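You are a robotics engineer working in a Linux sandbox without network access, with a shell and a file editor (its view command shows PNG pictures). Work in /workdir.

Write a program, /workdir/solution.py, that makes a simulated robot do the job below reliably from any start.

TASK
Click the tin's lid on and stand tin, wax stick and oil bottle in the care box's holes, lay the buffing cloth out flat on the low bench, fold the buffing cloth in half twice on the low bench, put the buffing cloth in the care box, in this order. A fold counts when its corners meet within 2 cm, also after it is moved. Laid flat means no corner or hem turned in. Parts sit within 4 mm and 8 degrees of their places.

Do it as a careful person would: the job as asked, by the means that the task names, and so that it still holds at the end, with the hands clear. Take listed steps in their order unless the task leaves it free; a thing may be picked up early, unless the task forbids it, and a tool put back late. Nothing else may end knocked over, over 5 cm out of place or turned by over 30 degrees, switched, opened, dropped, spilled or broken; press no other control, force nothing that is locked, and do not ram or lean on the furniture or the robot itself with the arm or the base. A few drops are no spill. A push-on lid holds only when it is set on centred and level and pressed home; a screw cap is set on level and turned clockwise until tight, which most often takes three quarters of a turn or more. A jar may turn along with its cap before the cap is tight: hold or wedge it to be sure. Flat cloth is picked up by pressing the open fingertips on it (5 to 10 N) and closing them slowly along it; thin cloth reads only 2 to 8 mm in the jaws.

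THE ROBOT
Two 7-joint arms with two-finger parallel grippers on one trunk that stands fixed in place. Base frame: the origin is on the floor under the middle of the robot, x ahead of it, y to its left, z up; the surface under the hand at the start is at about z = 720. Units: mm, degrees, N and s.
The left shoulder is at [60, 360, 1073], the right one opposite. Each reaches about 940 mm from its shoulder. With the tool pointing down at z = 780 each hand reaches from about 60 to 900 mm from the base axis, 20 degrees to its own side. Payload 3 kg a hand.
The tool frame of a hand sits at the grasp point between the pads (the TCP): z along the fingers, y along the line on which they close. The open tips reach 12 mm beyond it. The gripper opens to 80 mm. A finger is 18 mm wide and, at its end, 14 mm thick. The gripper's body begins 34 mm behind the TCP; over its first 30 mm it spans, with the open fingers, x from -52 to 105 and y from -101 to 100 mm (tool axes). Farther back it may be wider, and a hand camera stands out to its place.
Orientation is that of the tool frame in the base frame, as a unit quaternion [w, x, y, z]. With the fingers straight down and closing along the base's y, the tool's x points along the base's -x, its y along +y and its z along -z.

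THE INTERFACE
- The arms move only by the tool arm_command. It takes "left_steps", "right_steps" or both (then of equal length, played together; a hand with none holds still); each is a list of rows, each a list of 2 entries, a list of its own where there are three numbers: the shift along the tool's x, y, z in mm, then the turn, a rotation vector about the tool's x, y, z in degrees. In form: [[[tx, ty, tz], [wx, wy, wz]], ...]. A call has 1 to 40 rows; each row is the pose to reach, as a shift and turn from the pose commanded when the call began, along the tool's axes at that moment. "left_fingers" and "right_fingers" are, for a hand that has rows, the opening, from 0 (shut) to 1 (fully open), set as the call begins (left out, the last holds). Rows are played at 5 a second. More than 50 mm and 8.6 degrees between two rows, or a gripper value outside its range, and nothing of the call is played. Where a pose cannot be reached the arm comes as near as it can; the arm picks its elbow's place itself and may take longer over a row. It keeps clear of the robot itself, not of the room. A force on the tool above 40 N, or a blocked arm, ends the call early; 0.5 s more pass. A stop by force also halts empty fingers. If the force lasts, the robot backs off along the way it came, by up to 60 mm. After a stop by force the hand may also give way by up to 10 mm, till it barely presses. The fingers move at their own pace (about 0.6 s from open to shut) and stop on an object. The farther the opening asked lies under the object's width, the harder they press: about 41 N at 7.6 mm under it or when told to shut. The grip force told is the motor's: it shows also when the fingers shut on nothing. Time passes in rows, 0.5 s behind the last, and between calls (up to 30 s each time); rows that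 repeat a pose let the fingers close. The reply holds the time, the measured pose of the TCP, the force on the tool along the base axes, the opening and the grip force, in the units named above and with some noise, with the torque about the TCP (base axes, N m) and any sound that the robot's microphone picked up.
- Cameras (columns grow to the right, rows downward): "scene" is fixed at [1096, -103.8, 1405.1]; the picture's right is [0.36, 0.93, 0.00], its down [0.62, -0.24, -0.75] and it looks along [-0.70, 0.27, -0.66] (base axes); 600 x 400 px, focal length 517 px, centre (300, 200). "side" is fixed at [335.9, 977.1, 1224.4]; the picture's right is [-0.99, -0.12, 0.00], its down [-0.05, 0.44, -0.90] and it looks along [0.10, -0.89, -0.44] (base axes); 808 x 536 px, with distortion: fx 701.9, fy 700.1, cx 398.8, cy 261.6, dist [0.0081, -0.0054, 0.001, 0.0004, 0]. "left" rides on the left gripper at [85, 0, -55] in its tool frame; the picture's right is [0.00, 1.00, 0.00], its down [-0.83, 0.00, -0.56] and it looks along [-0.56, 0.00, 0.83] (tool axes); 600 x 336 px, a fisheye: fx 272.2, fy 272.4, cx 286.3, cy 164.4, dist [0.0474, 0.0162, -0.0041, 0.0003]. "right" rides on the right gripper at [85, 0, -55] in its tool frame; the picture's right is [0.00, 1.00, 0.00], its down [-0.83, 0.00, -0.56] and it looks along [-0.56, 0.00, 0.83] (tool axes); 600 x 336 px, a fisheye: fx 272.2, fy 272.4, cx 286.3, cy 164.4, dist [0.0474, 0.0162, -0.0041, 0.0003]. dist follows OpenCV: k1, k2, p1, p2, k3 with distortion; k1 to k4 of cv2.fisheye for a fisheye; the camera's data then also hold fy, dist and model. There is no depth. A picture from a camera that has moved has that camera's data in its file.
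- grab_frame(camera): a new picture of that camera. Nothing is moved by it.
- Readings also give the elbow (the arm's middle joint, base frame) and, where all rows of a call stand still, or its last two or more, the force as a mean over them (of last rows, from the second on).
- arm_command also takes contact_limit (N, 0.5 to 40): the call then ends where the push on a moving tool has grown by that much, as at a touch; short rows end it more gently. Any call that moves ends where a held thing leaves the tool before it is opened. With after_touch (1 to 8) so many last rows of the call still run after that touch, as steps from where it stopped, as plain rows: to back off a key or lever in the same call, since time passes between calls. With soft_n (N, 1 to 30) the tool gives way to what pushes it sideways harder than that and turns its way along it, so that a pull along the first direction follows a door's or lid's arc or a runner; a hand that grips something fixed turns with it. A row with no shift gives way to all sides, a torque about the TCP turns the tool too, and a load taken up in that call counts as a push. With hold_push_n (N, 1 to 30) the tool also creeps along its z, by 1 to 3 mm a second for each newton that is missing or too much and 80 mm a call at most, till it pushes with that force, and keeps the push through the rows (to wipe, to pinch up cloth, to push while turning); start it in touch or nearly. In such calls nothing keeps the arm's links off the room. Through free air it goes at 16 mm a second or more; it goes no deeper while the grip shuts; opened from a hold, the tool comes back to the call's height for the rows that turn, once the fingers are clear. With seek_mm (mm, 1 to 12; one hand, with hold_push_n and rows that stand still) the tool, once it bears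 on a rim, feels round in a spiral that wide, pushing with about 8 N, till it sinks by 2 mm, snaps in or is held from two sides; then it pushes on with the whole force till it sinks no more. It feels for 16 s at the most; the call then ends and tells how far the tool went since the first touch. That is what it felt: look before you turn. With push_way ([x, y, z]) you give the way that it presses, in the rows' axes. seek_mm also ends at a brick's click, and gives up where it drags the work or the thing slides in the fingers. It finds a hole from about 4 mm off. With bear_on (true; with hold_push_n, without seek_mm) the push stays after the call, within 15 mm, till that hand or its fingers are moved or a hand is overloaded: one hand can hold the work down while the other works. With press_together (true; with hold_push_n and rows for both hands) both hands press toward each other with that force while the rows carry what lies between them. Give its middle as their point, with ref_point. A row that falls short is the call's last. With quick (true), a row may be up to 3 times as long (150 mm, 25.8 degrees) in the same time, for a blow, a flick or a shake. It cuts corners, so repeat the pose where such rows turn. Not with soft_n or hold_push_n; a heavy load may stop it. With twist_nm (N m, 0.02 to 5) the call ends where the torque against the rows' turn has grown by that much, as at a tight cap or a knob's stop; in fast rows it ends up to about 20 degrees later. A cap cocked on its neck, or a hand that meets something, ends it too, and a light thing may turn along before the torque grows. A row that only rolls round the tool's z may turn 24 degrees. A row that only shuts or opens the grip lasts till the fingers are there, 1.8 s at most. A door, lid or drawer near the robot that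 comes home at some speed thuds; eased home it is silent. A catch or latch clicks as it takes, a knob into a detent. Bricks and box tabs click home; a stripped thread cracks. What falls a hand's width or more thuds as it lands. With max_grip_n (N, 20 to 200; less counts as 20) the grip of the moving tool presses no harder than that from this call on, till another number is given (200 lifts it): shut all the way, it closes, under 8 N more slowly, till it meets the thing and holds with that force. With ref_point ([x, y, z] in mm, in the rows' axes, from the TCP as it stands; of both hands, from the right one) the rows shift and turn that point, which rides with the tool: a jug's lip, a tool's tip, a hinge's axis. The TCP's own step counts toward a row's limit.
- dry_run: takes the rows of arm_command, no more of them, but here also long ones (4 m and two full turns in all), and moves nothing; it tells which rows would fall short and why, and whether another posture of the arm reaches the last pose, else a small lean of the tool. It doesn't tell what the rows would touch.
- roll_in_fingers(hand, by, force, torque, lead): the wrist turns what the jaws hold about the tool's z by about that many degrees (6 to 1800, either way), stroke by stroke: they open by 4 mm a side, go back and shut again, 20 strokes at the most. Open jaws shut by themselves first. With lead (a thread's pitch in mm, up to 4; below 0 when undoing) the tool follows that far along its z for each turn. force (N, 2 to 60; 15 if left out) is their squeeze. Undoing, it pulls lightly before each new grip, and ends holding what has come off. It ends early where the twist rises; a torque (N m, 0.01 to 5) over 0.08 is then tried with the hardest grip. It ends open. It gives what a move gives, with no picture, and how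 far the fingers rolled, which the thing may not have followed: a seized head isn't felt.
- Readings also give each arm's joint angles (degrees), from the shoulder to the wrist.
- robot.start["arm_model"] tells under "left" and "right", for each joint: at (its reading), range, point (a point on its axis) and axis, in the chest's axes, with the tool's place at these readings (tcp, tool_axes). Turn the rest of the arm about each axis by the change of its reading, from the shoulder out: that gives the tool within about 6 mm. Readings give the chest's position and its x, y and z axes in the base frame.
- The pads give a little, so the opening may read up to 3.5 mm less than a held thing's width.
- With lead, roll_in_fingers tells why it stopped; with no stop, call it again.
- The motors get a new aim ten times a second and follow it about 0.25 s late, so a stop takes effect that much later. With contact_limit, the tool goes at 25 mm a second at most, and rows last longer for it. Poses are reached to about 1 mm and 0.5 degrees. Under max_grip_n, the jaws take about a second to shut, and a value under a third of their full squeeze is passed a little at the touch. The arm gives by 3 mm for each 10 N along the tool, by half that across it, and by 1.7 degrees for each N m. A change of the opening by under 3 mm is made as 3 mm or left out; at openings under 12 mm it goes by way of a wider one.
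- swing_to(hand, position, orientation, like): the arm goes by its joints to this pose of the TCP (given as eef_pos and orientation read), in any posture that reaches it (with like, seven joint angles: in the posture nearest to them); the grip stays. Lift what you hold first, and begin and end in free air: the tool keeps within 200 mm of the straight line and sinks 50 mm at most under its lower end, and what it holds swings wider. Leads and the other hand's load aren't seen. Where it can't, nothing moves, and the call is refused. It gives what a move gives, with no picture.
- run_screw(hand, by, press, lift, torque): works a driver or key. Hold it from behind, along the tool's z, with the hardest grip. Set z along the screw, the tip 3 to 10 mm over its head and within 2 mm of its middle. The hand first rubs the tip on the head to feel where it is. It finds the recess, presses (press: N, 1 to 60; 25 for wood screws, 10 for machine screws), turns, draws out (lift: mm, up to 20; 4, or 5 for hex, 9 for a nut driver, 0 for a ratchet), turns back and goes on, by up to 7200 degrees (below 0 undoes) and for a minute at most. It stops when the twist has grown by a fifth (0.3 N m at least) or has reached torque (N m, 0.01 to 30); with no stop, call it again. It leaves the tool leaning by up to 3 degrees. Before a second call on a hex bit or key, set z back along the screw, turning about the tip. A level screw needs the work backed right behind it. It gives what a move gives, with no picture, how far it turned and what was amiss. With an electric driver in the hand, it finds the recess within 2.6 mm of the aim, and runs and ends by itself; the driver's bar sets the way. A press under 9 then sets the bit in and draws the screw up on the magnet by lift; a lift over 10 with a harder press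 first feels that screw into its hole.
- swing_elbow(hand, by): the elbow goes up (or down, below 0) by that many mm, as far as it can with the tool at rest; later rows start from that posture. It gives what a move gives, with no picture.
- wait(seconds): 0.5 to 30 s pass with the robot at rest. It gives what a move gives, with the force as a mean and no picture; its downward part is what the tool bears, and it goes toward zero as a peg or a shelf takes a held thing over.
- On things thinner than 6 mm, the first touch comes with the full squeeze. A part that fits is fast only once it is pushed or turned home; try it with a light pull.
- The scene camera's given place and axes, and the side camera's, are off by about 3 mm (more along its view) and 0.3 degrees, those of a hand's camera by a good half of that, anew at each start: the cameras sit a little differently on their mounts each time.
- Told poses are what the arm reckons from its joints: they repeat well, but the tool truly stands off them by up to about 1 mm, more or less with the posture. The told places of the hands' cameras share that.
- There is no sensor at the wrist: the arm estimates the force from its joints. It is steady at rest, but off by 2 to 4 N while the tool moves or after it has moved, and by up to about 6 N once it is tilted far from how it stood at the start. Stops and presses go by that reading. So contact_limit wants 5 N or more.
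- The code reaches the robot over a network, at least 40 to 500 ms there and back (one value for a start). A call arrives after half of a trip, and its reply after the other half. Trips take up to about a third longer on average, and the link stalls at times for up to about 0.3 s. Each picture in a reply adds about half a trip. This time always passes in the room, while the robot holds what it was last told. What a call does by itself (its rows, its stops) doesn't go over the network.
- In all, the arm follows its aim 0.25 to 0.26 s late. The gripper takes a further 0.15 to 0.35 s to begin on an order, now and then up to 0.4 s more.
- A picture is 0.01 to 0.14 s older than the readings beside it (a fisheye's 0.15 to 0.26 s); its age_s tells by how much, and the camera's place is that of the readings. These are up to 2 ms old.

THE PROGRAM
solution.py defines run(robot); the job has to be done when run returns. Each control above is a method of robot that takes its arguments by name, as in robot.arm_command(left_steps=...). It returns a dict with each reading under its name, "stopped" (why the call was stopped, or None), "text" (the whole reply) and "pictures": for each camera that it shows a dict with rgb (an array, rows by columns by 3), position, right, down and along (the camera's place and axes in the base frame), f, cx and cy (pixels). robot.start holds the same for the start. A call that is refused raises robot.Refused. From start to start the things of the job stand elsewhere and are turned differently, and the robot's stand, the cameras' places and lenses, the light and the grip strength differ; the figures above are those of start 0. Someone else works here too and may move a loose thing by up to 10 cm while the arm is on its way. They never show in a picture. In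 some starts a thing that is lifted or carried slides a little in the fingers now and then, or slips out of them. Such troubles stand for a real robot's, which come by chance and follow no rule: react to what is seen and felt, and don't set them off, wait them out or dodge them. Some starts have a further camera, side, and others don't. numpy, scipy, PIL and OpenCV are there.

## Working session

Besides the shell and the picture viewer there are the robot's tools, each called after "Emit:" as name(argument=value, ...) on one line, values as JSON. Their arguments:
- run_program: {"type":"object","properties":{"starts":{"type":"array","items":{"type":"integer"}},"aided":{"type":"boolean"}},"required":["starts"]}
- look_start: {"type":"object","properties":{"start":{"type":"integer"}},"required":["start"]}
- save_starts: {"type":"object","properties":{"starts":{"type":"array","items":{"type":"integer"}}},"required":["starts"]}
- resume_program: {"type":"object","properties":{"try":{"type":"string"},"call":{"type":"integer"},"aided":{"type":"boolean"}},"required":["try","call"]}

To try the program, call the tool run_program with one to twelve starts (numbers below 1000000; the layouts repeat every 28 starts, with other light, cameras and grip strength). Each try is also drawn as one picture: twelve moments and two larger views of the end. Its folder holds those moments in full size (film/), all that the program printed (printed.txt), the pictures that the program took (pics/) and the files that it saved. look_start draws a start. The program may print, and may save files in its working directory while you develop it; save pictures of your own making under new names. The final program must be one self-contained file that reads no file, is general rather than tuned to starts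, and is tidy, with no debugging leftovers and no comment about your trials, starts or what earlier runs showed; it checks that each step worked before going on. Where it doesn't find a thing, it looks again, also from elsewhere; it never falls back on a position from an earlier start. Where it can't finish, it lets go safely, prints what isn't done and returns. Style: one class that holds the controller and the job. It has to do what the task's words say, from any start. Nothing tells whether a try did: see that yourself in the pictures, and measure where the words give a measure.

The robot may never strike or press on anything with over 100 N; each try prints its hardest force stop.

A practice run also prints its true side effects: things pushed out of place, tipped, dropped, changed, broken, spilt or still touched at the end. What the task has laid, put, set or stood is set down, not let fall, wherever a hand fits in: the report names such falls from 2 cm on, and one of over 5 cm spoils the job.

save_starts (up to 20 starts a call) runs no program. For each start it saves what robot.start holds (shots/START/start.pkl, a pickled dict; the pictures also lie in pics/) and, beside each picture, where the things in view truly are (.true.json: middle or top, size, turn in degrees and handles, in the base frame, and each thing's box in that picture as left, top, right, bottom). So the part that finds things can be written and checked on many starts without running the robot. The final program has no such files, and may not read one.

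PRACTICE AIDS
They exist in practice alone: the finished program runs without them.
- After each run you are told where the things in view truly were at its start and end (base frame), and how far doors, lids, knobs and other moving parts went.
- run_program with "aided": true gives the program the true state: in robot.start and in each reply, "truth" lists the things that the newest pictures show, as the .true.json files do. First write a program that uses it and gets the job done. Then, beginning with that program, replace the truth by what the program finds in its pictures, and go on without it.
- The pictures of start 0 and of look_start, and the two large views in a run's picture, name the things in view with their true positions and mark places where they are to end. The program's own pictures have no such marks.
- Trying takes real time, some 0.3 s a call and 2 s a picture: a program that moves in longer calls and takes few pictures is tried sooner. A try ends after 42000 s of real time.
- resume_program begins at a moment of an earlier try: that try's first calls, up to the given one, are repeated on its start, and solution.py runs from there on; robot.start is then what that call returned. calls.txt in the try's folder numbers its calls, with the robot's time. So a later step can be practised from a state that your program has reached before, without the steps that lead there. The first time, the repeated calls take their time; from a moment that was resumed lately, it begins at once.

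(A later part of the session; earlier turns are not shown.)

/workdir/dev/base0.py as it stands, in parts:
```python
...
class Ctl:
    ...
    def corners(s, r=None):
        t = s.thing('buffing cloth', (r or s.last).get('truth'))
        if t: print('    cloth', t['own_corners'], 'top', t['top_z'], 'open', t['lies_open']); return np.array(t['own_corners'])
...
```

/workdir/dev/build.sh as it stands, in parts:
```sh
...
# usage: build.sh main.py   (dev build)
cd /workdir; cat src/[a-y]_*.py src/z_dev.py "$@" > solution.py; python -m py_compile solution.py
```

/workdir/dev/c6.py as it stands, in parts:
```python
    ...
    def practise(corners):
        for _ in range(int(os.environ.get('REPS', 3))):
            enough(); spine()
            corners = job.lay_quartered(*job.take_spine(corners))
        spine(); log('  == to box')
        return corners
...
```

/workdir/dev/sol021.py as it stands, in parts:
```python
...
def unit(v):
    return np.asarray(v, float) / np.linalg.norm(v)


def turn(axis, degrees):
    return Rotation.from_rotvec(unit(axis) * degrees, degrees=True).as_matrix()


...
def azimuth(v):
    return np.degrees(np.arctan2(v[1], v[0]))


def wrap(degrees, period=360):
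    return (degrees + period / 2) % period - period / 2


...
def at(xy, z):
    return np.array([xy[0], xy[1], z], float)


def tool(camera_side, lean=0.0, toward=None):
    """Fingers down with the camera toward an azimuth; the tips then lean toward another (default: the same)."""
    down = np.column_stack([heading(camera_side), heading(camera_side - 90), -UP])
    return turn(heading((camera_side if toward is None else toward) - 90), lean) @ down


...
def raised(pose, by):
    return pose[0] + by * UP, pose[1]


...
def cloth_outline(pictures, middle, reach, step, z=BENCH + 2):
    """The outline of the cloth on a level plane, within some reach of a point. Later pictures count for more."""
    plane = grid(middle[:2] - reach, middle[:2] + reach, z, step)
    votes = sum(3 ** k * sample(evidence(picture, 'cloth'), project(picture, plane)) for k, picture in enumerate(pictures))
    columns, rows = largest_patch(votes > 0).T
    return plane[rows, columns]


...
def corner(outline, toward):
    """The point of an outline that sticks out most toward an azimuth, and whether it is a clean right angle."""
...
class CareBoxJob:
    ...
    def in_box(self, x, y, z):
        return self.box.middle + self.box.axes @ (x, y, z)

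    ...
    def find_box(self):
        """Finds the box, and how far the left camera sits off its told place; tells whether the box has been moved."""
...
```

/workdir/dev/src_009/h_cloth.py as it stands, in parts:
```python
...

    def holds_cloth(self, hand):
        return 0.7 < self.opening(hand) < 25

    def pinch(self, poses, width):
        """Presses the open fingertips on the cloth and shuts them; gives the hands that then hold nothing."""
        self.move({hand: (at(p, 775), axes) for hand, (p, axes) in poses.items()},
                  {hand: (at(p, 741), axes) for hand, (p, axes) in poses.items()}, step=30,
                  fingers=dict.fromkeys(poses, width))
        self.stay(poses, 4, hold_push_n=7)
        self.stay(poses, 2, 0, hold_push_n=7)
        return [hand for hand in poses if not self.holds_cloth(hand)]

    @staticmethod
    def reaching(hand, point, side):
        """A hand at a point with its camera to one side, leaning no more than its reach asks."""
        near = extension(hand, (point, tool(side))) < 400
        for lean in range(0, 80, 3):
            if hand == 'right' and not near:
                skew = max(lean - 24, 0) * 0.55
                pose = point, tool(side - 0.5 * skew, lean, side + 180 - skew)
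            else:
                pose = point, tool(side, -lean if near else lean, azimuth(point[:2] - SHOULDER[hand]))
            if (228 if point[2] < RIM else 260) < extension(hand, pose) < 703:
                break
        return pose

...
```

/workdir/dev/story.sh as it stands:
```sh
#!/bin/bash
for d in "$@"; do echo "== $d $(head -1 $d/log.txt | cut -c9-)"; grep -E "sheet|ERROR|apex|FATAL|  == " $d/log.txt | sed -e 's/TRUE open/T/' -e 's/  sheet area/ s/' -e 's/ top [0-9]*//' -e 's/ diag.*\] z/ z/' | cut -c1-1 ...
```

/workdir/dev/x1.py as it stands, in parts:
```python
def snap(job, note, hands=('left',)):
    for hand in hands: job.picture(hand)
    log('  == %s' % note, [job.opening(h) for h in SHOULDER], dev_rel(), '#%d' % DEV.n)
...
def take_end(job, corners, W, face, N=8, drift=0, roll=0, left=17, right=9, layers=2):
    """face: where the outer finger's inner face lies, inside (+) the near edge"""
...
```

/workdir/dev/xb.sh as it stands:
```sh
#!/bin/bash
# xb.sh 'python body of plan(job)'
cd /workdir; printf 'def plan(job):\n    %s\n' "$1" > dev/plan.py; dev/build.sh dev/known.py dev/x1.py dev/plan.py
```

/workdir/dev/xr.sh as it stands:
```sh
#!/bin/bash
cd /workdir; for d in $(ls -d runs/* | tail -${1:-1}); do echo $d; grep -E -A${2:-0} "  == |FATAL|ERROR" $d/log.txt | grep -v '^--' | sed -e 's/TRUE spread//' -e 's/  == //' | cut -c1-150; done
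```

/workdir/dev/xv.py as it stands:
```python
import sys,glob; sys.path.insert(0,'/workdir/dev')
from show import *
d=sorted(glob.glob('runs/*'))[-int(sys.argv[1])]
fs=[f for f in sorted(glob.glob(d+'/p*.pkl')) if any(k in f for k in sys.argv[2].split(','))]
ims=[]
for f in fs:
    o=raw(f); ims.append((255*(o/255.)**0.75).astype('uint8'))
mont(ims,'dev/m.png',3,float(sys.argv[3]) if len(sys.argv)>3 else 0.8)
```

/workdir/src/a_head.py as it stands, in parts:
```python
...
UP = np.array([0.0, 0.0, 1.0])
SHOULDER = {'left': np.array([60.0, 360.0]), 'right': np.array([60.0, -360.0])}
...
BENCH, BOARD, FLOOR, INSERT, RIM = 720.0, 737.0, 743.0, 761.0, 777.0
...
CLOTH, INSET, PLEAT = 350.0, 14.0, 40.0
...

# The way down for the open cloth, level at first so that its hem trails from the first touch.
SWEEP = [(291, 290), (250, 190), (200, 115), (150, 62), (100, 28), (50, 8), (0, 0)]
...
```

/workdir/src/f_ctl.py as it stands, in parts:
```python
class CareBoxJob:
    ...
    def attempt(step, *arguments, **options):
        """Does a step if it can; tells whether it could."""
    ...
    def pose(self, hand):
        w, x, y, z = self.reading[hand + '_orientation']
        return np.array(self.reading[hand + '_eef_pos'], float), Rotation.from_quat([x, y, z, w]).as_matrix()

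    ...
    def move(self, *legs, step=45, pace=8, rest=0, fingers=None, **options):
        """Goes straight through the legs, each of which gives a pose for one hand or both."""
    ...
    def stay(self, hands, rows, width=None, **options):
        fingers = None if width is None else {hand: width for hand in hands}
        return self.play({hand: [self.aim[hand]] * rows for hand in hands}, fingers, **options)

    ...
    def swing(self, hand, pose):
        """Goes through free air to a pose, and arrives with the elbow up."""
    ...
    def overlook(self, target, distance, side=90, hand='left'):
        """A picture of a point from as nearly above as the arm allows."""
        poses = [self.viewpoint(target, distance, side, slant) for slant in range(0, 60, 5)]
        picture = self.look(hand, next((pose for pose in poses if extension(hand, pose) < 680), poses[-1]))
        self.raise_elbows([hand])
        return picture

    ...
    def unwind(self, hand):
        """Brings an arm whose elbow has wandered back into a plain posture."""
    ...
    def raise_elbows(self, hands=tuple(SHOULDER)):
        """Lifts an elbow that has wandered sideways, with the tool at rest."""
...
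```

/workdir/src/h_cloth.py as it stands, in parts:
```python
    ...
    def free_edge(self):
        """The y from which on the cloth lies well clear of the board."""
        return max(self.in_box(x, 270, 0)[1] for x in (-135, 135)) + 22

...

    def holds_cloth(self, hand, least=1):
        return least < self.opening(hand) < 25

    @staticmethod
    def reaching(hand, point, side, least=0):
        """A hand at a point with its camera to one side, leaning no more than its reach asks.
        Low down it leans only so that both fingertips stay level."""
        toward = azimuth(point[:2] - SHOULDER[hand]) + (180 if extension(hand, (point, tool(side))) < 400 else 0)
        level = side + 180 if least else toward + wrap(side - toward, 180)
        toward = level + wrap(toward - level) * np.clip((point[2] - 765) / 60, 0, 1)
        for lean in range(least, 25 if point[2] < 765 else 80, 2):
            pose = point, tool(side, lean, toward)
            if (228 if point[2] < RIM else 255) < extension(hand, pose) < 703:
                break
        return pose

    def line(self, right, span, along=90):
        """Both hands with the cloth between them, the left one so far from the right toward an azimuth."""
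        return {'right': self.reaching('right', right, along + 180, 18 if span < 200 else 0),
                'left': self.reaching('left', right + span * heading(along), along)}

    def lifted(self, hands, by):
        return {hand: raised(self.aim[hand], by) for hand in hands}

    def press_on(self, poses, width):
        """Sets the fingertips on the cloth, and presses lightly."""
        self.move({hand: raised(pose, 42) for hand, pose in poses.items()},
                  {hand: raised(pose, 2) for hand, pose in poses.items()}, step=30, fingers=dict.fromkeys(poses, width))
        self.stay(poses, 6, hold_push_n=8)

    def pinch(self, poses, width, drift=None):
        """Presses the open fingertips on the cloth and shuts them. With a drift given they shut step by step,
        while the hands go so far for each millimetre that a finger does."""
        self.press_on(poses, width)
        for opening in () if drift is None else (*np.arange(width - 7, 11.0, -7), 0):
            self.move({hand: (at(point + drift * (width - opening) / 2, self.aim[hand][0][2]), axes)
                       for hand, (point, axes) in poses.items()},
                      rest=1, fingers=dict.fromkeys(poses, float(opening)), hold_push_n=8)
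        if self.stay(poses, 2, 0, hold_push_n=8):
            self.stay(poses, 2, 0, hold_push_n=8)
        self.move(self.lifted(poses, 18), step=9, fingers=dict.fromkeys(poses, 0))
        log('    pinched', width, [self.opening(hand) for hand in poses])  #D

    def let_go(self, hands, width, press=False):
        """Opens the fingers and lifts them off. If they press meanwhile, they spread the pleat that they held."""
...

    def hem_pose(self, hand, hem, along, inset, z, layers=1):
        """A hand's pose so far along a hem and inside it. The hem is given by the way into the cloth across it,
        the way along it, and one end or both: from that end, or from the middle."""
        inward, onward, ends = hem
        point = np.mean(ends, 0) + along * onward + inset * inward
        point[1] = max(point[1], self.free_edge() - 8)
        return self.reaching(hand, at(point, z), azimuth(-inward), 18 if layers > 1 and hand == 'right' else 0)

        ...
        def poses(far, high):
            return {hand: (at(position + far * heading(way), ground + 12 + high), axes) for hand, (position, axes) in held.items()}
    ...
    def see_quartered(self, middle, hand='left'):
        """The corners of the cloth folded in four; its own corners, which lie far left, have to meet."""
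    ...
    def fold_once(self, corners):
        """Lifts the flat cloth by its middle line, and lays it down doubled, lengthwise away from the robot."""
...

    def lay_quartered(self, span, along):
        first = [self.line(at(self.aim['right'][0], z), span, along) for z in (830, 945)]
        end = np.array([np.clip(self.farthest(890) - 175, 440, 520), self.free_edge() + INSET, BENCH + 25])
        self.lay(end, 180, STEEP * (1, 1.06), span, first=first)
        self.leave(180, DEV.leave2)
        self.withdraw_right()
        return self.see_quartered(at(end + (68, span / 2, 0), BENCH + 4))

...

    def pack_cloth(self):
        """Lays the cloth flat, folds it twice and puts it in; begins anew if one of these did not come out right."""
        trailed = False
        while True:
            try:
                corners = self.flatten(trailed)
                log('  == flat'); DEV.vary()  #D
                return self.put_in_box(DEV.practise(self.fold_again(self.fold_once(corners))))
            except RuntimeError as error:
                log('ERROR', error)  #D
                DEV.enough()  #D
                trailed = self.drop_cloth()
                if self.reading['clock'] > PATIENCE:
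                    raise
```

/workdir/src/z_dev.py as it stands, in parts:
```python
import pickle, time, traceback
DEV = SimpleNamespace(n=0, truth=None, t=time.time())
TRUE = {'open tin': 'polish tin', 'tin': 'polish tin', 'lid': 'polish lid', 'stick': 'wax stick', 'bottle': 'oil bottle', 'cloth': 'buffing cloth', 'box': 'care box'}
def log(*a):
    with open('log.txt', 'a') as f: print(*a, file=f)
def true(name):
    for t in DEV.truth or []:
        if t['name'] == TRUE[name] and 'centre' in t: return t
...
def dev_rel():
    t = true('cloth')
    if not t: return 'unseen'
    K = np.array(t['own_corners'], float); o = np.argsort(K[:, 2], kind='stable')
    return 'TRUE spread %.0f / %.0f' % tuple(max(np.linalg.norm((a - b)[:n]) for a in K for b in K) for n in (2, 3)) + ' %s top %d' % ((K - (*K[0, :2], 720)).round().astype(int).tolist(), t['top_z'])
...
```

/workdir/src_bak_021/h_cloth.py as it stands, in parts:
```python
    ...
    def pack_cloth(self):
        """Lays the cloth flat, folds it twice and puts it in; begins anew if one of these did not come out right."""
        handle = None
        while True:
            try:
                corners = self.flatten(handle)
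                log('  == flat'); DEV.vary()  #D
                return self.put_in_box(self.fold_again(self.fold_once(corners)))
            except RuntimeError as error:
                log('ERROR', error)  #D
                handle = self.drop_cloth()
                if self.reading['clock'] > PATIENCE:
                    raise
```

```bash
cd /workdir; for s in 196 218 222; do echo "== $s"; grep -E "sheet area|ERROR|apex|handle|FATAL|    tip|span " runs/022_start$s/log.txt | sed -e 's/TRUE open/T/' -e 's/diag.*//' -e 's/  */ /g' | cut -c1-130 | head -60; done
```

```text
== 196
ERROR stopped in row 4 (left hand): the held thing left the tool; the commanded pose is now the measured one
ERROR no hand can get at the stick
ERROR no hand can get at the stick
FATAL n
 sheet area 0.22 [214. 54. 246. 129.] stray 52 [] T 0.22 top 788 sides [123, 105, 175, 110] 
 handle [481. 316.] taken [482. 314.]
 tip [ 430. 363. 1040.] miss 4.4 true [-9, 9, 2] z [1, 5, 41, 130]
 apex [503. 401. 722.] from held 211 length 232
ERROR no neighbouring corner came out
 sheet area 0.27 [ 4. 336. 139. 332.] stray 47 [] T 0.27 top 765 sides [316, 98, 106, 309] 
 handle [599. 299.] taken [593. 342.]
 tip [465. 333. 981.] miss 1.3 true [-1, -1, 0] z [0, 50, 91, 182]
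 apex [509. 413. 722.] from held 225 length 298
ERROR the cloth is no longer in its place
ERROR an arm fell short
 sheet area 0.32 [ 29. 345. 182. 339.] stray 17 [] T 0.31 top 772 sides [321, 294, 102, 80] 
 handle [514. 274.] taken [507. 229.]
 tip [ 479. 338. 1035.] miss 5.1 true [-39, 4, 10] z [9, 80, 90, 143]
 apex [565. 385. 722.] from held 241 length 232
 span 281
 sheet area 0.58 [236. 275. 299. 276.] stray 42 ['out'] T 0.57 top 769 sides [232, 266, 294, 252] 
 span 320
 sheet area 0.83 [338. 274. 360. 291.] stray 11 ['out'] T 0.81 top 747 sides [336, 244, 336, 248] 
 sheet area 0.88 [356. 297. 342. 308.] stray 12 ['in'] T 0.85 top 738 sides [342, 262, 341, 297] 
 sheet area 0.94 [355. 318. 344. 321.] stray 11 ['smooth'] T 0.92 top 733 sides [343, 281, 344, 310] 
 sheet area 0.93 [353. 310. 353. 324.] stray 11 ['smooth'] T 0.92 top 733 sides [344, 282, 343, 311] 
 span 325
 sheet area 0.66 [351. 217. 353. 215.] stray 21 ['out'] T 0.65 top 752 sides [336, 160, 336, 161] 
 sheet area 0.91 [355. 315. 351. 304.] stray 12 ['in'] T 0.90 top 743 sides [350, 306, 342, 295] 
 sheet area 0.96 [351. 336. 352. 329.] stray 13 ['smooth'] T 0.94 top 738 sides [353, 324, 347, 322] 
 sheet area 0.96 [353. 336. 353. 329.] stray 12 ['smooth'] T 0.93 top 737 sides [354, 324, 346, 323] 
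 span 324
 sheet area 0.77 [349. 262. 358. 256.] stray 9 ['out'] T 0.75 top 750 sides [350, 232, 344, 228] 
 handle [413. 437.] taken [425. 439.]
 tip [452. 257. 969.] miss 58.4 true [2, 55, -5] z [-4, 74, 203, 287]
 tip [453. 315. 964.] miss 15.0 true [1, -4, 0] z [0, 79, 208, 292]
 apex [651. 379. 722.] from held 307 length 402
 span 310
 sheet area 0.75 [345. 248. 358. 246.] stray 18 ['out'] T 0.74 top 747 sides [335, 261, 342, 246] 
 span 326
 sheet area 0.84 [352. 281. 353. 285.] stray 10 ['out'] T 0.83 top 742 sides [340, 232, 336, 249] 
 span 323
 sheet area 0.77 [350. 260. 356. 254.] stray 11 ['out'] T 0.75 top 745 sides [339, 240, 342, 233] 
 handle [405. 455.] taken [416. 455.]
 tip [464. 347. 982.] miss 0.4 true [-1, 1, 0] z [0, 63, 191, 254]
 apex [505. 379. 722.] from held 195 length 372
ERROR no neighbouring corner came out
ERROR an arm fell short
 sheet area 0.28 [ 70. 358. 123. 305.] stray 48 [] T 0.28 top 775 sides [268, 80, 44, 322] 
 handle [516. 276.] taken [514. 286.]
 tip [ 478. 323. 1094.] miss 41.6 true [-23, 4, 31] z [9, 30, 62, 62]
 apex [453. 297. 722.] from held 99 length 175
ERROR no neighbouring corner came out
ERROR an arm fell short
 sheet area 0.19 [ 86. 148. 146. 168.] stray 27 [] T 0.17 top 785 sides [163, 88, 19, 93] 
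 handle [412. 274.] taken [462. 270.]
 tip [487. 393. 981.] miss 0.8 true [28, -62, 58] z [33, 58, 315, 322]
 apex [465. 253. 722.] from held 86 length 327
ERROR no neighbouring corner came out
 sheet area 0.35 [ 90. 306. 127. 311.] stray 75 [] T 0.35 top 765 sides [268, 307, 30, 116] 
== 218
 sheet area 0.30 [301. 29. 312. 126.] stray 91 [] T 0.29 top 778 sides [154, 172, 209, 175] 
 handle [527. 240.] taken [549. 226.]
 tip [486. 329. 967.] miss 36.2 true [26, 28, -7] z [-7, 13, 127, 194]
 apex [697. 342. 722.] from held 323 length 328
 span 330
 sheet area 0.83 [344. 286. 350. 279.] stray 10 ['out'] T 0.81 top 741 sides [283, 351, 287, 342] 
 span 321
 sheet area 0.85 [350. 280. 363. 296.] stray 10 ['out'] T 0.83 top 746 sides [259, 351, 246, 338] 
 sheet area 0.97 [350. 319. 352. 333.] stray 14 ['in'] T 0.95 top 740 sides [336, 354, 322, 338] 
 sheet area 1.02 [353. 338. 352. 352.] stray 13 ['smooth'] T 1.00 top 726 sides [356, 356, 340, 339] 
 sheet area 1.02 [353. 337. 356. 351.] stray 16 ['smooth'] T 1.00 top 726 sides [355, 356, 340, 339] 
 span 324
 sheet area 0.88 [340. 294. 361. 291.] stray 14 ['out'] T 0.85 top 744 sides [254, 344, 250, 342] 
 handle [432. 260.] taken [446. 263.]
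ERROR stopped in row 1 (left hand): the force on the tool passed its limit at 40 N (the readings are from after the stop); the com
 sheet area 0.37 [106. 378. 64. 309.] stray 74 [] T 0.37 top 760 sides [190, 139, 272, 58] 
 handle [639. 290.] taken [640. 318.]
ERROR stopped in row 2 (left hand): the held thing left the tool; the commanded pose is now the measured one
 sheet area 0.37 [119. 375. 68. 290.] stray 68 [] T 0.37 top 760 sides [194, 130, 265, 60] 
 handle [556. 261.] taken [560. 307.]
 tip [517. 324. 981.] miss 3.7 true [2, -28, 3] z [3, 9, 110, 156]
 apex [635. 258. 722.] from held 222 length 304
 span 285
 sheet area 0.66 [236. 286. 309. 328.] stray 22 ['out'] T 0.65 top 767 sides [309, 326, 157, 276] 
 span 246
 sheet area 0.71 [291. 291. 282. 281.] stray 21 ['out'] T 0.70 top 747 sides [254, 262, 191, 253] 
 span 262
 sheet area 0.61 [252. 281. 307. 225.] stray 15 ['out'] T 0.59 top 758 sides [248, 198, 206, 236] 
 handle [485. 238.] taken [489. 234.]
 tip [481. 428. 985.] miss 52.0 true [23, -27, 6] z [6, 64, 124, 200]
 apex [655. 220. 722.] from held 219 length 301
ERROR no neighbouring corner came out
ERROR an arm fell short
 sheet area 0.36 [ 51. 359. 155. 357.] stray 46 [] T 0.36 top 759 sides [264, 127, 103, 319] 
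 handle [533. 179.] taken [530. 216.]
 tip [463. 312. 981.] miss 1.0 true [-5, -6, 1] z [0, 34, 95, 175]
 apex [619. 310. 722.] from held 244 length 306
 span 293
 sheet area 0.88 [345. 309. 300. 323.] stray 31 ['out'] T 0.85 top 749 sides [280, 279, 278, 344] 
 sheet area 0.94 [352. 293. 336. 328.] stray 21 ['in'] T 0.92 top 740 sides [327, 336, 307, 340] 
 sheet area 0.99 [357. 319. 338. 344.] stray 23 ['smooth'] T 0.97 top 739 sides [342, 337, 335, 338] 
 sheet area 0.99 [358. 321. 337. 344.] stray 23 ['smooth'] T 0.97 top 739 sides [343, 337, 336, 340] 
 span 309
 sheet area 0.83 [341. 261. 356. 290.] stray 17 ['out'] T 0.81 top 754 sides [248, 343, 237, 325] 
 sheet area 0.97 [347. 322. 339. 337.] stray 15 ['in'] T 0.96 top 737 sides [340, 349, 322, 337] 
 sheet area 1.02 [352. 342. 340. 351.] stray 13 ['smooth'] T 1.00 top 731 sides [353, 355, 342, 338] 
 sheet area 1.02 [353. 342. 339. 350.] stray 14 ['smooth'] T 1.00 top 731 sides [352, 355, 343, 339] 
 span 321
 sheet area 0.90 [339. 296. 362. 321.] stray 15 ['out'] T 0.87 top 743 sides [298, 349, 262, 339] 
 span 306
 sheet area 0.84 [348. 265. 358. 293.] stray 14 ['out'] T 0.82 top 751 sides [253, 351, 228, 323] 
 sheet area 0.93 [348. 325. 349. 317.] stray 15 ['in'] T 0.92 top 747 sides [321, 332, 333, 341] 
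 sheet area 0.98 [347. 337. 349. 337.] stray 14 ['smooth'] T 0.96 top 735 sides [339, 334, 345, 343] 
 sheet area 0.99 [346. 339. 349. 339.] stray 13 ['smooth'] T 0.96 top 735 sides [340, 334, 346, 343] 
 handle [386. 241.] taken [407. 236.]
 tip [439. 305. 989.] miss 7.0 true [3, 3, -2] z [-2, 33, 160, 263]
 apex [635. 262. 722.] from held 224 length 366
 span 275
 sheet area 0.74 [253. 315. 328. 304.] stray 12 ['out'] T 0.72 top 750 sides [286, 178, 285, 337] 
 span 243
== 222
ERROR the bottle is not in the fingers
ERROR the bottle is not in the fingers
ERROR the bottle is not in the fingers
FATAL "solution.py", line 1520, in persist
 sheet area 0.16 [228. 59. 233. 71.] stray 82 [] T 0.17 top 800 sides [116, 123, 185, 125] 
 handle [521. 299.] taken [527. 290.]
 tip [509. 310. 983.] miss 0.4 true [2, -1, -2] z [-2, 87, 94, 256]
 apex [543. 424. 722.] from held 276 length 288
ERROR the cloth cannot be pinched
ERROR an arm fell short
 sheet area 0.33 [ 16. 358. 152. 360.] stray 46 [] T 0.33 top 775 sides [298, 235, 119, 29] 
 handle [541. 233.] taken [529. 270.]
 tip [ 497. 283. 1039.] miss 0.6 true [1, -5, -1] z [0, 12, 23, 126]
 apex [599. 370. 722.] from held 262 length 238
 span 319
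 sheet area 0.93 [344. 339. 337. 287.] stray 22 ['out'] T 0.93 top 753 sides [331, 283, 342, 341] 
 span 325
 sheet area 0.81 [343. 281. 358. 254.] stray 19 ['out'] T 0.80 top 749 sides [318, 232, 340, 245] 
 span 312
 sheet area 0.83 [345. 285. 349. 271.] stray 19 ['out'] T 0.83 top 744 sides [332, 233, 336, 247] 
 handle [446. 387.] taken [454. 390.]
 tip [451. 333. 989.] miss 1.6 true [1, -1, 0] z [0, 71, 218, 315]
 apex [688. 324. 722.] from held 304 length 410
 span 318
 sheet area 0.79 [343. 277. 328. 284.] stray 21 ['out'] T 0.79 top 753 sides [333, 274, 336, 269] 
 span 322
 sheet area 0.84 [344. 285. 358. 290.] stray 9 ['out'] T 0.84 top 739 sides [334, 264, 347, 252] 
 sheet area 0.91 [351. 307. 348. 309.] stray 15 ['in'] T 0.89 top 737 sides [338, 314, 336, 317] 
 sheet area 0.99 [351. 330. 347. 334.] stray 13 ['smooth'] T 0.98 top 732 sides [338, 335, 340, 338] 
 sheet area 0.99 [349. 331. 346. 335.] stray 12 ['smooth'] T 0.98 top 732 sides [339, 335, 340, 338] 
 span 323
 sheet area 0.84 [346. 286. 354. 275.] stray 14 ['out'] T 0.84 top 745 sides [337, 242, 338, 259] 
 handle [451. 396.] taken [461. 393.]
 tip [432. 403. 975.] miss 0.8 true [1, -7, -2] z [-1, 84, 182, 247]
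 apex [491. 236. 722.] from held 91 length 366
ERROR no neighbouring corner came out
ERROR an arm fell short
 sheet area 0.26 [ 33. 321. 101. 321.] stray 54 [] T 0.27 top 770 sides [87, 258, 299, 78] 
 handle [530. 224.] taken [532. 203.]
 tip [495. 309. 991.] miss 2.1 true [-14, 7, 6] z [6, 27, 174, 274]
 tip [498. 308. 990.] miss 5.0 true [-17, 8, 7] z [6, 27, 174, 274]
 apex [603. 292. 722.] from held 214 length 379
 span 287
 sheet area 0.77 [343. 286. 312. 256.] stray 18 ['out'] T 0.76 top 773 sides [300, 209, 344, 293] 
 sheet area 0.91 [354. 312. 335. 303.] stray 18 ['in'] T 0.89 top 741 sides [330, 291, 339, 319] 
 sheet area 0.95 [348. 330. 340. 325.] stray 14 ['smooth'] T 0.95 top 741 sides [329, 309, 339, 337] 
 sheet area 0.95 [346. 331. 341. 323.] stray 14 ['smooth'] T 0.95 top 736 sides [337, 310, 339, 335] 
 span 320
 sheet area 0.77 [340. 263. 363. 247.] stray 15 ['out'] T 0.77 top 759 sides [330, 218, 327, 248] 
 span 319
 sheet area 0.72 [339. 262. 341. 224.] stray 13 ['out'] T 0.72 top 755 sides [330, 188, 333, 224] 
 handle [473. 291.] taken [479. 292.]
 tip [514. 282. 995.] miss 1.8 true [12, -17, 13] z [13, 86, 162, 247]
 apex [583. 304. 722.] from held 205 length 362
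ERROR no neighbouring corner came out
 sheet area 0.32 [ 5. 377. 114. 341.] stray 54 [] T 0.32 top 760 sides [290, 50, 86, 305] 
 handle [567. 260.] taken [559. 273.]
 tip [ 458. 277. 1008.] miss 1.5 true [4, -11, 1] z [1, 51, 71, 145]
 apex [637. 350. 722.] from held 276 length 269
 span 323
```

```bash
cd /workdir; cp -r src src_bak_022; python - <<'EOF'
import re
p='src/h_cloth.py'; s=open(p).read()
a=s.index("    def lay_quartered(self"); b=s.index("    def pack_cloth(self")
new='''    def take_end(self, end, inward, plies):
        """The left hand takes the folded cloth by the middle of an end, given by its left corner and the way into the
        cloth: one finger stands on the cloth, the other beside it turns the edges of all plies up.
        Gives the hand's pose without its lean."""
        across = np.cross(inward, UP) * np.sign(inward[0])
        axes, width = tool(azimuth(-across)), DEV.width[plies]
        for _ in range(3):
            self.move({'left': (at(end + 60 * across + 15 * inward, BENCH + 130), axes)}, rest=2, fingers={'left': 70})
            self.raise_elbows(['left'])
            outline = cloth_outline([self.picture('left')], end + 60 * across, 120, 1, BENCH + 1.5 * plies)
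            end, expected = corner(outline, azimuth(-inward - across)).point, end
            beside, inside = ((outline - end) @ np.array([across, inward]).T).T
            edge = inside[(abs(beside - HOLD) < 14) & (inside < 25)]
            if np.linalg.norm(end - expected) > 45 or len(edge) == 0:
                raise RuntimeError('the cloth is no longer in its place')
            point = at(end + HOLD * across + (edge.min() - 5 + width / 2) * inward, BENCH + 12 + 2 * plies)
            log('    end', end.round(), 'edge %.1f' % edge.min(), dev_abs())  #D
            self.pinch({'left': (point, turn(np.cross(inward, UP), DEV.roll[plies]) @ axes)}, width)
            self.move({'left': (point + 45 * inward + 55 * UP, axes)}, step=20, rest=1)
            self.picture('left'); log('  == grip', plies, self.opening('left'), dev_rel())  #D
            if self.holds_cloth('left'):
                return point, axes
            self.let_go(['left'], 60)
        raise RuntimeError('the cloth cannot be pinched')

    def lay_end(self, end, onward, axes, path):
        """The left hand lets the held end down along a path, and lets go of it."""
        self.move(*({'left': self.reaching('left', end + above * UP - before * onward, azimuth(axes[:, 0]))}
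                    for above, before in path), step=20, rest=1)
        if not self.holds_cloth('left'):
            raise RuntimeError('the cloth has slipped out')
        self.picture('left'); log('  == over', dev_rel())  #D
        self.let_go(['left'], 36)

    def fold_again(self, corners):
        """Carries the near end of the halved cloth over, and lays it on the far one."""
        onward = unit(corners[2] - corners[1] + corners[3] - corners[0])
        start, axes = self.take_end(corners[1], onward, 2)
        self.move({'left': (start + 160 * onward + 160 * UP, axes)}, step=20, rest=2)
        far = corner(cloth_outline([self.picture('left')], corners[2], 110, 1), azimuth(onward) + 45).point
        log('    far', far.round(), dev_abs())  #D
        if np.linalg.norm(far - corners[2]) > 60:
            raise RuntimeError('the cloth is no longer in its place')
        end = at(far - DEV.short * onward + (HOLD - 3) * np.cross(onward, UP), BENCH + 26)
        self.lay_end(end, onward, axes, OVER)
        return self.see_quartered(at(end - 78 * onward, BENCH + 4))

    def put_in_box(self, corners):
        """Takes the folded cloth by its open end, and lets it down flat into the box."""
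        self.find_box()
        self.unwind('left')
        inward = unit(corners[1] - corners[2] + corners[0] - corners[3])
        self.move({'left': (at(corners[2], 950), tool(90))})
        start, axes = self.take_end(corners[2], inward, 4)
        onward, end = self.box.axes[:, 0], self.in_box(76, 42 - HOLD, FLOOR + 28)
        turned = tool(azimuth(onward) + 90)
        self.move({'left': (start + 130 * inward + 170 * UP, axes)}, {'left': (at(start + 130 * inward, 1030), axes)},
                  {'left': (at(end - DOWN[0][1] * onward, 1030), turned)}, step=35, rest=2)
        self.raise_elbows(['left'])
        self.picture('left'); log('  == hanging', dev_rel())  #D
        self.lay_end(end, onward, turned, DOWN)
        self.see_quartered(self.in_box(0, -42, FLOOR + 4))

'''
s=s[:a]+new+s[b:]
s=s.replace('''    def pinch(self, poses, width, drift=None):
        """Presses the open fingertips on the cloth and shuts them. With a drift given they shut step by step,
        while the hands go so far for each millimetre that a finger does."""
        self.press_on(poses, width)
        for opening in () if drift is None else (*np.arange(width - 7, 11.0, -7), 0):
            self.move({hand: (at(point + drift * (width - opening) / 2, self.aim[hand][0][2]), axes)
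                       for hand, (point, axes) in poses.items()},
                      rest=1, fingers=dict.fromkeys(poses, float(opening)), hold_push_n=8)
''','''    def pinch(self, poses, width):
        """Presses the open fingertips on the cloth, shuts them and lifts them a little."""
        self.press_on(poses, width)
''')
a=s.index("    def hem_pose(self"); b=s.index("    @staticmethod\n    def side_hems")
s=s[:a]+'''    def hem_pose(self, hand, hem, along, inset, z):
        """A hand's pose so far along a hem and inside it. The hem is given by the way into the cloth across it,
        the way along it, and one end or both: from that end, or from the middle."""
        inward, onward, ends = hem
        point = np.mean(ends, 0) + along * onward + inset * inward
        point[1] = max(point[1], self.free_edge() - 8)
        return self.reaching(hand, at(point, z), azimuth(-inward))

    def look_at_hems(self, hems):
        """Hovers over the hems, and corrects their ends."""
        self.move({hand: raised(self.hem_pose(hand, hem, 25 * (len(hem[2]) == 1), INSET + 6, BENCH), 108)
                   for hand, hem in hems.items()}, rest=2, fingers=dict.fromkeys(hems, 60))
        self.raise_elbows()
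        for hand, (inward, onward, ends) in hems.items():
            picture = self.picture(hand)
            for k, end in enumerate(ends):
                ends[k] = corner(cloth_outline([picture], end, 75, 1), azimuth((2 * k - 1) * onward - inward)).point
                if np.linalg.norm(ends[k] - end) > 45:
                    raise RuntimeError('the cloth is no longer in its place')

    def take_hems(self, hems, along=PLEAT / 2 + 8):
        """Pinches hems, closing along them."""
        for deeper in (0, 4, 8):
            self.look_at_hems(hems)
            self.pinch({hand: self.hem_pose(hand, hem, along, INSET + deeper, BENCH + 14)
                        for hand, hem in hems.items()}, PLEAT)
            hems = {hand: hem for hand, hem in hems.items() if not self.holds_cloth(hand)}
            if not hems:
                return
            self.let_go(hems, PLEAT)
        raise RuntimeError('the cloth cannot be pinched')

'''+s[b:]
s=s.replace('''    def holds_cloth(self, hand, least=1):
        return least < self.opening(hand) < 25''','''    def holds_cloth(self, hand):
        return 1 < self.opening(hand) < 25''')
s=s.replace("def reaching(hand, point, side, least=0):","def reaching(hand, point, side):")
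s=s.replace("level = side + 180 if least else toward + wrap(side - toward, 180)","level = toward + wrap(side - toward, 180)")
s=s.replace("for lean in range(least, 25","for lean in range(0, 25")
s=s.replace("self.reaching('right', right, along + 180, 18 if span < 200 else 0)","self.reaching('right', right, along + 180)")
s=s.replace("return self.put_in_box(DEV.practise(self.fold_again(self.fold_once(corners))))","return self.put_in_box(self.fold_again(self.fold_once(corners)))")
open(p,'w').write(s)
p='src/a_head.py'; s=open(p).read()
s=s.replace('''# The way down for the open cloth''','''# How far from its open side the folded cloth is held, and the ways down for its end: over the other end, and into the box.
HOLD = 78.0
OVER = [(150, 150), (86, 86), (21, 20), (0, 0)]
DOWN = [(165, 160), (142, 145), (126, 108), (80, 80), (31, 35), (11, 5), (0, 0)]

# The way down for the open cloth''')
open(p,'w').write(s)
p='src/z_dev.py'; s=open(p).read()
s=s.replace("DEV = SimpleNamespace(n=0, truth=None, t=time.time())","DEV = SimpleNamespace(n=0, truth=None, t=time.time(), width={2: 32, 4: 42}, roll={2: 5, 4: 8}, short=9, spread=36)")
s+='''def dev_abs():
    t = true('cloth')
    return np.array(t['own_corners']).astype(int).tolist() if t else ''
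'''
open(p,'w').write(s)
EOF
grep -n "cloth = \|DEV.cloth" dev/known.py | cut -c1-100; dev/xb.sh 'job.put_in_box(job.fold_again(first_view(job)))'
```

```text
15:    DEV.cloth = 1
```

Emit:
resume_program(try="022_start213", call=201, aided=true)

```text
start 213: the program ran to its end; ended at 394 s after 38 calls; force stops 0; side effects: care cloth is still touched; picture: runs/035_start213/film.png
truly, at the start (base frame, mm): polish tin middle [407.0, 68.0, 754.0], turned -90.0 degrees; wax stick middle [545.0, 38.0, 768.0], turned -82.0 degrees; oil bottle middle [600.0, 38.0, 783.0], turned -90.0 degrees; polish lid middle [488.0, 38.0, 743.0], turned -90.0 degrees; buffing cloth middle [485.0, 270.0, 738.0], its own corners [[451.0, 365.0, 721.0], [489.0, 250.0, 721.0], [615.0, 134.0, 721.0], [400.0, 308.0, 721.0]], 27% lying open; low bench top [633.0, 240.0, 720.0], turned -90.0 degrees; care box top [500.0, -219.0, 743.0], turned -90.0 degrees; care box middle [500.0, -180.0, 757.0], turned -90.0 degrees; care kit board middle [500.0, -130.0, 735.0], turned -90.0 degrees; folded orange t-shirt middle [520.0, 711.0, 749.0], turned -89.0 degrees; folded orange t-shirt middle [526.0, 703.0, 729.0], turned -91.0 degrees
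truly, at the end (base frame, mm): polish tin middle [434.0, -64.0, 760.0], turned 159.0 degrees; wax stick middle [510.0, -64.0, 774.0], turned -90.0 degrees; oil bottle middle [572.0, -64.0, 789.0], turned -90.0 degrees; polish lid middle [434.0, -64.0, 775.0], turned -106.0 degrees; buffing cloth middle [426.0, -187.0, 933.0], its own corners [[466.0, -153.0, 1048.0], [445.0, -142.0, 1051.0], [455.0, -112.0, 805.0], [477.0, -187.0, 1022.0]], 10% lying open; low bench top [633.0, 240.0, 720.0], turned -90.0 degrees; care box top [500.0, -220.0, 743.0], turned -90.0 degrees; care box middle [500.0, -181.0, 757.0], turned -90.0 degrees; care kit board middle [500.0, -130.0, 735.0], turned -90.0 degrees
truly, parts that move: first castor wheel turns from 0 (shut) to 360 (open) degrees: -0 at the start, -0 to -0 on the way, -0 at the end; first castor fork turns from 0 (shut) to 360 (open) degrees: 0 at the start, 0 to 0 on the way, 0 at the end
```

```bash
cd /workdir; dev/xr.sh; grep -E "    (end|far) " $(ls -d runs/* | tail -1)/log.txt; python dev/xv.py 1 take_end,fold_again,lay_end,overlook,put_in 0.65
```

```text
runs/035_start213
grip 2 2.5  291 / 295 [[0, 0, 53], [-5, -8, 52], [280, -8, 1], [286, 2, 3]] top 789
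over  12 / 13 [[0, 0, 6], [-10, -3, 11], [-10, -3, 1], [-4, 7, 5]] top 759
folded 175.0 [180. 166. 174. 173.] stray 10  11 / 12 [[0, 0, 6], [-10, -3, 7], [-10, -3, 1], [-5, 7, 5]] top 758
spread 10.7
grip 4 4.0  57 / 111 [[0, 0, 98], [-4, -8, 96], [52, 5, 1], [27, -19, 59]] top 818
FATAL rned)}, step=35, rest=2)
    end [347. 292. 723.] edge -0.8 [[346, 295, 723], [347, 286, 721], [694, 287, 721], [700, 296, 723]]
    far [698. 293. 722.] [[526, 296, 877], [524, 287, 877], [694, 286, 721], [700, 296, 723]]
    end [702. 295. 726.] edge -1.5 [[707, 290, 726], [697, 287, 727], [697, 287, 721], [702, 297, 725]]
```

View /workdir/dev/m.png

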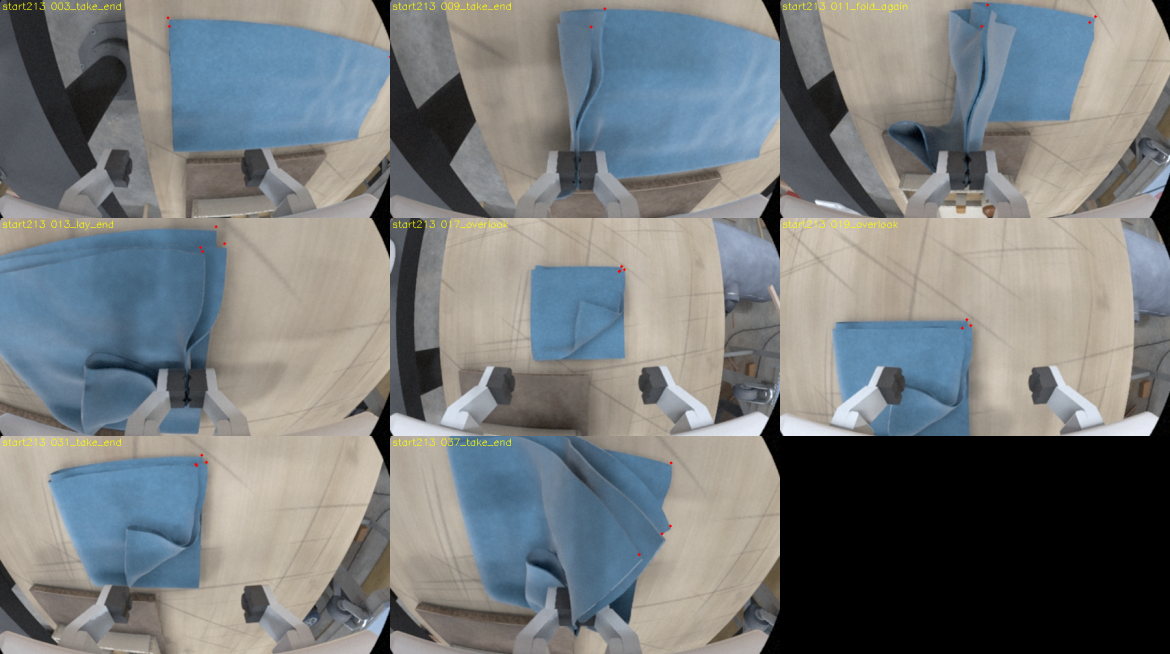

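```bash
cd /workdir
tail -12 runs/035_start213/log.txt | cut -c1-330; grep -h hold_p runs/034_start213/log.txt runs/035_start213/log.txt | awk '{print $1,$5,$8,$9,$10,$11,$12,$13,$14,$15,$16,$17,$18,$19,$20,$21,$22,$23}' | head -40 | cut -c1-110
```

```text
     cloth [[664, 279, 818], [660, 271, 816], [716, 284, 721], [691, 260, 779]] top 818.0 open 0.24
  == grip 4 4.0 TRUE spread 57 / 111 [[0, 0, 98], [-4, -8, 96], [52, 5, 1], [27, -19, 59]] top 818
  #38 l t=393.9 rt=325 n=25  at [ 425. -191. 1030.] err [ 8.  27.1  0.4] 0.1 F [-2. -0. -0.] op 4.0 J [34, 24, 27, 95, -12, 64, -26]  {'left hand out of reach, approached as far as the arm can': 'row 23 (row 23: the arm would meet the other arm; short by 29.0 mm and 0.0 degrees)'}
FATAL rned)}, step=35, rest=2)
              ^^^^^^^^^^^^^^^^^^^^^^^^^^^^^^^^^^^^^^^^^^^^^^^^^^^^^^^^^^^^^^^^^^^^^^^^^
  File "solution.py", line 572, in move
    return self.play({hand: path[1:] + path[-1:] * rest for hand, path in paths.items()}, fingers, **options)
           ~~~~~~~~~^^^^^^^^^^^^^^^^^^^^^^^^^^^^^^^^^^^^^^^^^^^^^^^^^^^^^^^^^^^^^^^^^^^^^^^^^^^^^^^^^^^^^^^^^
  File "solution.py", line 561, in play
    raise RuntimeError(stopped or 'an arm fell short')
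RuntimeError: an arm fell short

#5 n=6 [361. 217. 735.] err [ 0.6 0.1 -3.4] 0.3 F [-4. -2. 9.] op 34.2 J
#6 n=2 [365. 217. 735.] err [ 0.1 -0.1 0. ] 0.2 F [-1. 1. 7.] op 25.2
#7 n=2 [369. 218. 734.] err [-0.3 0.5 -0.4] 0.2 F [-1. 1. 12.] op 15.5 J [42,
#8 n=2 [376. 216. 736.] err [-1.2 -0.7 1.4] 0.3 F [0. 0. 6.] op 7.9 J [40,
#9 n=2 [376. 216. 735.] err [-0.1 0.1 -0.2] 0.2 F [ 1. -1. 7.] op 7.9 J
#19 n=6 [361. 215. 734.] err [-0.2 0. -3.5] 0.6 F [-2. 2. 8.] op 28.4 J [46,
#20 n=2 [366. 215. 734.] err [ 0. 0.3 -0.1] 0.3 F [0. 1. 6.] op 18.4 J
#21 n=2 [376. 214. 734.] err [ 0.6 -0.9 0.1] 0.3 F [-1. 0. 6.] op 2.9 J
#22 n=2 [376. 214. 734.] err [ 0.1 -0.3 -0.3] 0.0 F [-2. 4. 19.] op 2.9 J
#32 n=6 [367. 214. 735.] err [ 0.5 -0.1 -2.9] 0.2 F [ 2. -2. 9.] op 33.8
#33 n=2 [368. 214. 740.] err [ 0.9 -0.4 4.7] 0.8 F [-0. 0. 12.] op 4.3 J
#43 n=6 [360. 214. 736.] err [ 0.2 0. -1.9] 0.2 F [-2. 0. 8.] op 28.1 J
#44 n=2 [360. 214. 735.] err [ 0.6 0. -1. ] 0.2 F [-1. 0. 6.] op 2.5
#54 n=6 [359. 216. 735.] err [-0.2 0.5 -2.9] 0.3 F [-0. 1. 8.] op 39.2 J [47,
#55 n=2 [365. 215. 735.] err [ 1.4 0.1 -0.3] 0.6 F [ 3. -1. 5.] op 31.0
#56 n=2 [366. 215. 734.] err [-2. 0. -0.3] 0.4 F [-1. 0. 6.] op 21.2 J [45,
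#57 n=2 [373. 214. 734.] err [ 0.7 -0.5 -0.3] 0.2 F [-0. -1. 3.] op 11.5 J
#58 n=2 [379. 215. 734.] err [-0.2 -0.1 0.1] 0.5 F [-1. -1. 6.] op 2.9 J [41,
#59 n=2 [379. 215. 734.] err [ 0.2 -0.2 -0.1] 0.0 F [-2. -0. 6.] op 2.9 J
#69 n=6 [364. 212. 735.] err [-0.4 0.2 -3.1] 0.3 F [-0. 1. 4.] op 33.8 J [25,
#70 n=2 [362. 213. 734.] err [-6.6 1.2 -0.8] 1.4 F [1. 1. 5.] op 24.5 J [29,
#71 n=2 [370. 212. 734.] err [-3.4 0.4 -0.1] 0.5 F [-7. 0. 10.] op 16.6 J [29,
#72 n=2 [385. 211. 735.] err [ 4.3 -1.3 0.9] 0.7 F [-0. 0. 4.] op 2.9 J
#73 n=2 [385. 210. 734.] err [ 0.2 -0.2 -0.4] 0.2 F [-1. 2. 12.] op 2.9 J
#5 n=6 [359. 214. 735.] err [ 0.7 -0.2 -3.4] 0.4 F [-2. -2. 8.] op 32.0 J
#6 n=2 [359. 214. 738.] err [0.2 0.1 3.2] 0.5 F [-2. 1. 12.] op 5.0 J [46,
#33 n=6 [687. 217. 737.] err [-0.3 0. -5. ] 0.4 F [-4. -0. 8.] op 41.4 J
#34 n=2 [687. 216. 738.] err [ 0.6 -1.1 1. ] 0.5 F [-1. -2. 9.] op 4.0
```

```bash
cd /workdir; python - <<'EOF'
p='src/h_cloth.py'; s=open(p).read()
a=s.index("    def take_end(self"); b=s.index("    def pack_cloth(self")
new='''    @staticmethod
    def leading(tips, way, pitch):
        """The left hand with its fingertips at a point, closing along a way and leaning toward it.
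        The cloth's free corners then droop ahead, and land flat."""
        axes = tool(wrap(azimuth(way), 180) + 90, pitch, azimuth(-way))
        return {'left': (tips - 12 * axes[:, 2], axes)}

    def take_end(self, end, inward, plies):
        """The left hand takes the folded cloth by the middle of an end, given by its left corner and the way into the
        cloth: one finger stands on the cloth, the other beside it turns the edges of all plies up. Gives the place."""
        across, width = np.cross(inward, UP) * np.sign(inward[0]), DEV.width[plies]
        for _ in range(3):
            self.move(self.leading(at(end + 60 * across + 15 * inward, BENCH + 120), inward, 0), rest=2, fingers={'left': 70})
            self.raise_elbows(['left'])
            outline = cloth_outline([self.picture('left')], end + 60 * across, 120, 1, BENCH + 1.5 * plies)
            end, expected = corner(outline, azimuth(-inward - across)).point, end
            beside, inside = ((outline - end) @ np.array([across, inward]).T).T
            edge = inside[(abs(beside - HOLD) < 14) & (inside < 25)]
            if np.linalg.norm(end - expected) > 45 or len(edge) == 0:
                raise RuntimeError('the cloth is no longer in its place')
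            point = at(end + HOLD * across + (edge.min() - 4 + width / 2) * inward, BENCH + 2 * plies)
            log('    end', end.round(), 'edge %.1f' % edge.min(), dev_abs())  #D
            DEV.pinch(self, self.leading(point, inward, -DEV.roll[plies]), width, plies)
            self.move(self.leading(point + 20 * inward + 22 * UP, inward, 15),
                      self.leading(point + 58 * inward + 50 * UP, inward, 35), step=20, rest=1)
            self.picture('left'); log('  == grip', plies, self.opening('left'), dev_rel())  #D
            if self.holds_cloth('left'):
                return point
            self.let_go(['left'], 60)
        raise RuntimeError('the cloth cannot be pinched')

    def lay_end(self, end, way, path):
        """The left hand lets the held end down along a path, and lets go of it."""
        self.move(*(self.leading(end + above * UP - before * way, way, min(12 + above / 2, 40)) for above, before in path),
                  step=20, rest=1)
        if not self.holds_cloth('left'):
            raise RuntimeError('the cloth has slipped out')
        self.picture('left'); log('  == over', dev_rel())  #D
        self.let_go(['left'], 36)

    def fold_again(self, corners):
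        """Carries the near end of the halved cloth over, and lays it on the far one."""
        way = unit(corners[2] - corners[1] + corners[3] - corners[0])
        far = corner(cloth_outline([self.overlook(corners[2], 200)], corners[2], 90, 0.5), azimuth(way) + 45).point
        log('    far', far.round(), corners[2].round(), dev_abs())  #D
        start = self.take_end(corners[1], way, 2)
        self.move(self.leading(start + 165 * way + 155 * UP, way, 40), step=20)
        self.picture('left'); log('  == apex', dev_rel(), dev_abs())  #D
        end = at(far - DEV.short * way + (HOLD - 4) * np.cross(way, UP), BENCH + 14)
        self.lay_end(end, way, OVER)
        return self.see_quartered(at(end - 78 * way, BENCH + 4))

    def put_in_box(self, corners):
        """Takes the folded cloth by its open end, and lets it down flat into the box."""
        self.find_box()
        self.swing('right', (at(SHOULDER['right'] + (300, -330), 1100), tool(180)))
        self.unwind('left')
        inward = unit(corners[1] - corners[2] + corners[0] - corners[3])
        self.move({'left': (at(corners[2], 950), tool(90))})
        start = self.take_end(corners[2], inward, 4) + 150 * inward
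        way, end = -self.box.axes[:, 0], self.in_box(-76, 42 - HOLD, FLOOR + 16)
        self.move(self.leading(start + 170 * UP, inward, 40), self.leading(at(start, 1020), inward, 40),
                  self.leading(at(end - DOWN[0][1] * way, 1020), way, 40), step=35, rest=2)
        self.raise_elbows(['left'])
        self.picture('left'); log('  == hanging', dev_rel())  #D
        self.lay_end(end, way, DOWN)
        self.see_quartered(self.in_box(0, -42, FLOOR + 4))

'''
s=s[:a]+new+s[b:]
open(p,'w').write(s)
p='src/a_head.py'; s=open(p).read()
s=s.replace("OVER = [(150, 150), (86, 86), (21, 20), (0, 0)]","OVER = [(145, 140), (56, 52), (0, 0)]").replace("HOLD = 78.0","HOLD = 85.0")
open(p,'w').write(s)
open('src/z_dev.py','a').write("DEV.pinch = lambda job, poses, width, plies: job.pinch(poses, width)\n")
EOF
cat >> dev/x1.py <<'EOF'
def filmed(job, poses, width, plies):
    if plies == 2: return job.pinch(poses, width)
    job.press_on(poses, width); snap(job, 'pressed z %.1f' % job.pose('left')[0][2])
    for o in (width - 8, width - 16, width - 24):
        job.attempt(job.stay, poses, 2, o, hold_push_n=8); snap(job, 'step z %.1f' % job.pose('left')[0][2])
    if job.stay(poses, 2, 0, hold_push_n=8): job.stay(poses, 2, 0, hold_push_n=8)
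    snap(job, 'shut z %.1f' % job.pose('left')[0][2])
    job.move(job.lifted(poses, 18), step=9, fingers=dict.fromkeys(poses, 0))
EOF
dev/xb.sh 'DEV.pinch = filmed; job.put_in_box(job.fold_again(first_view(job)))'
```

```text
(no output)
```

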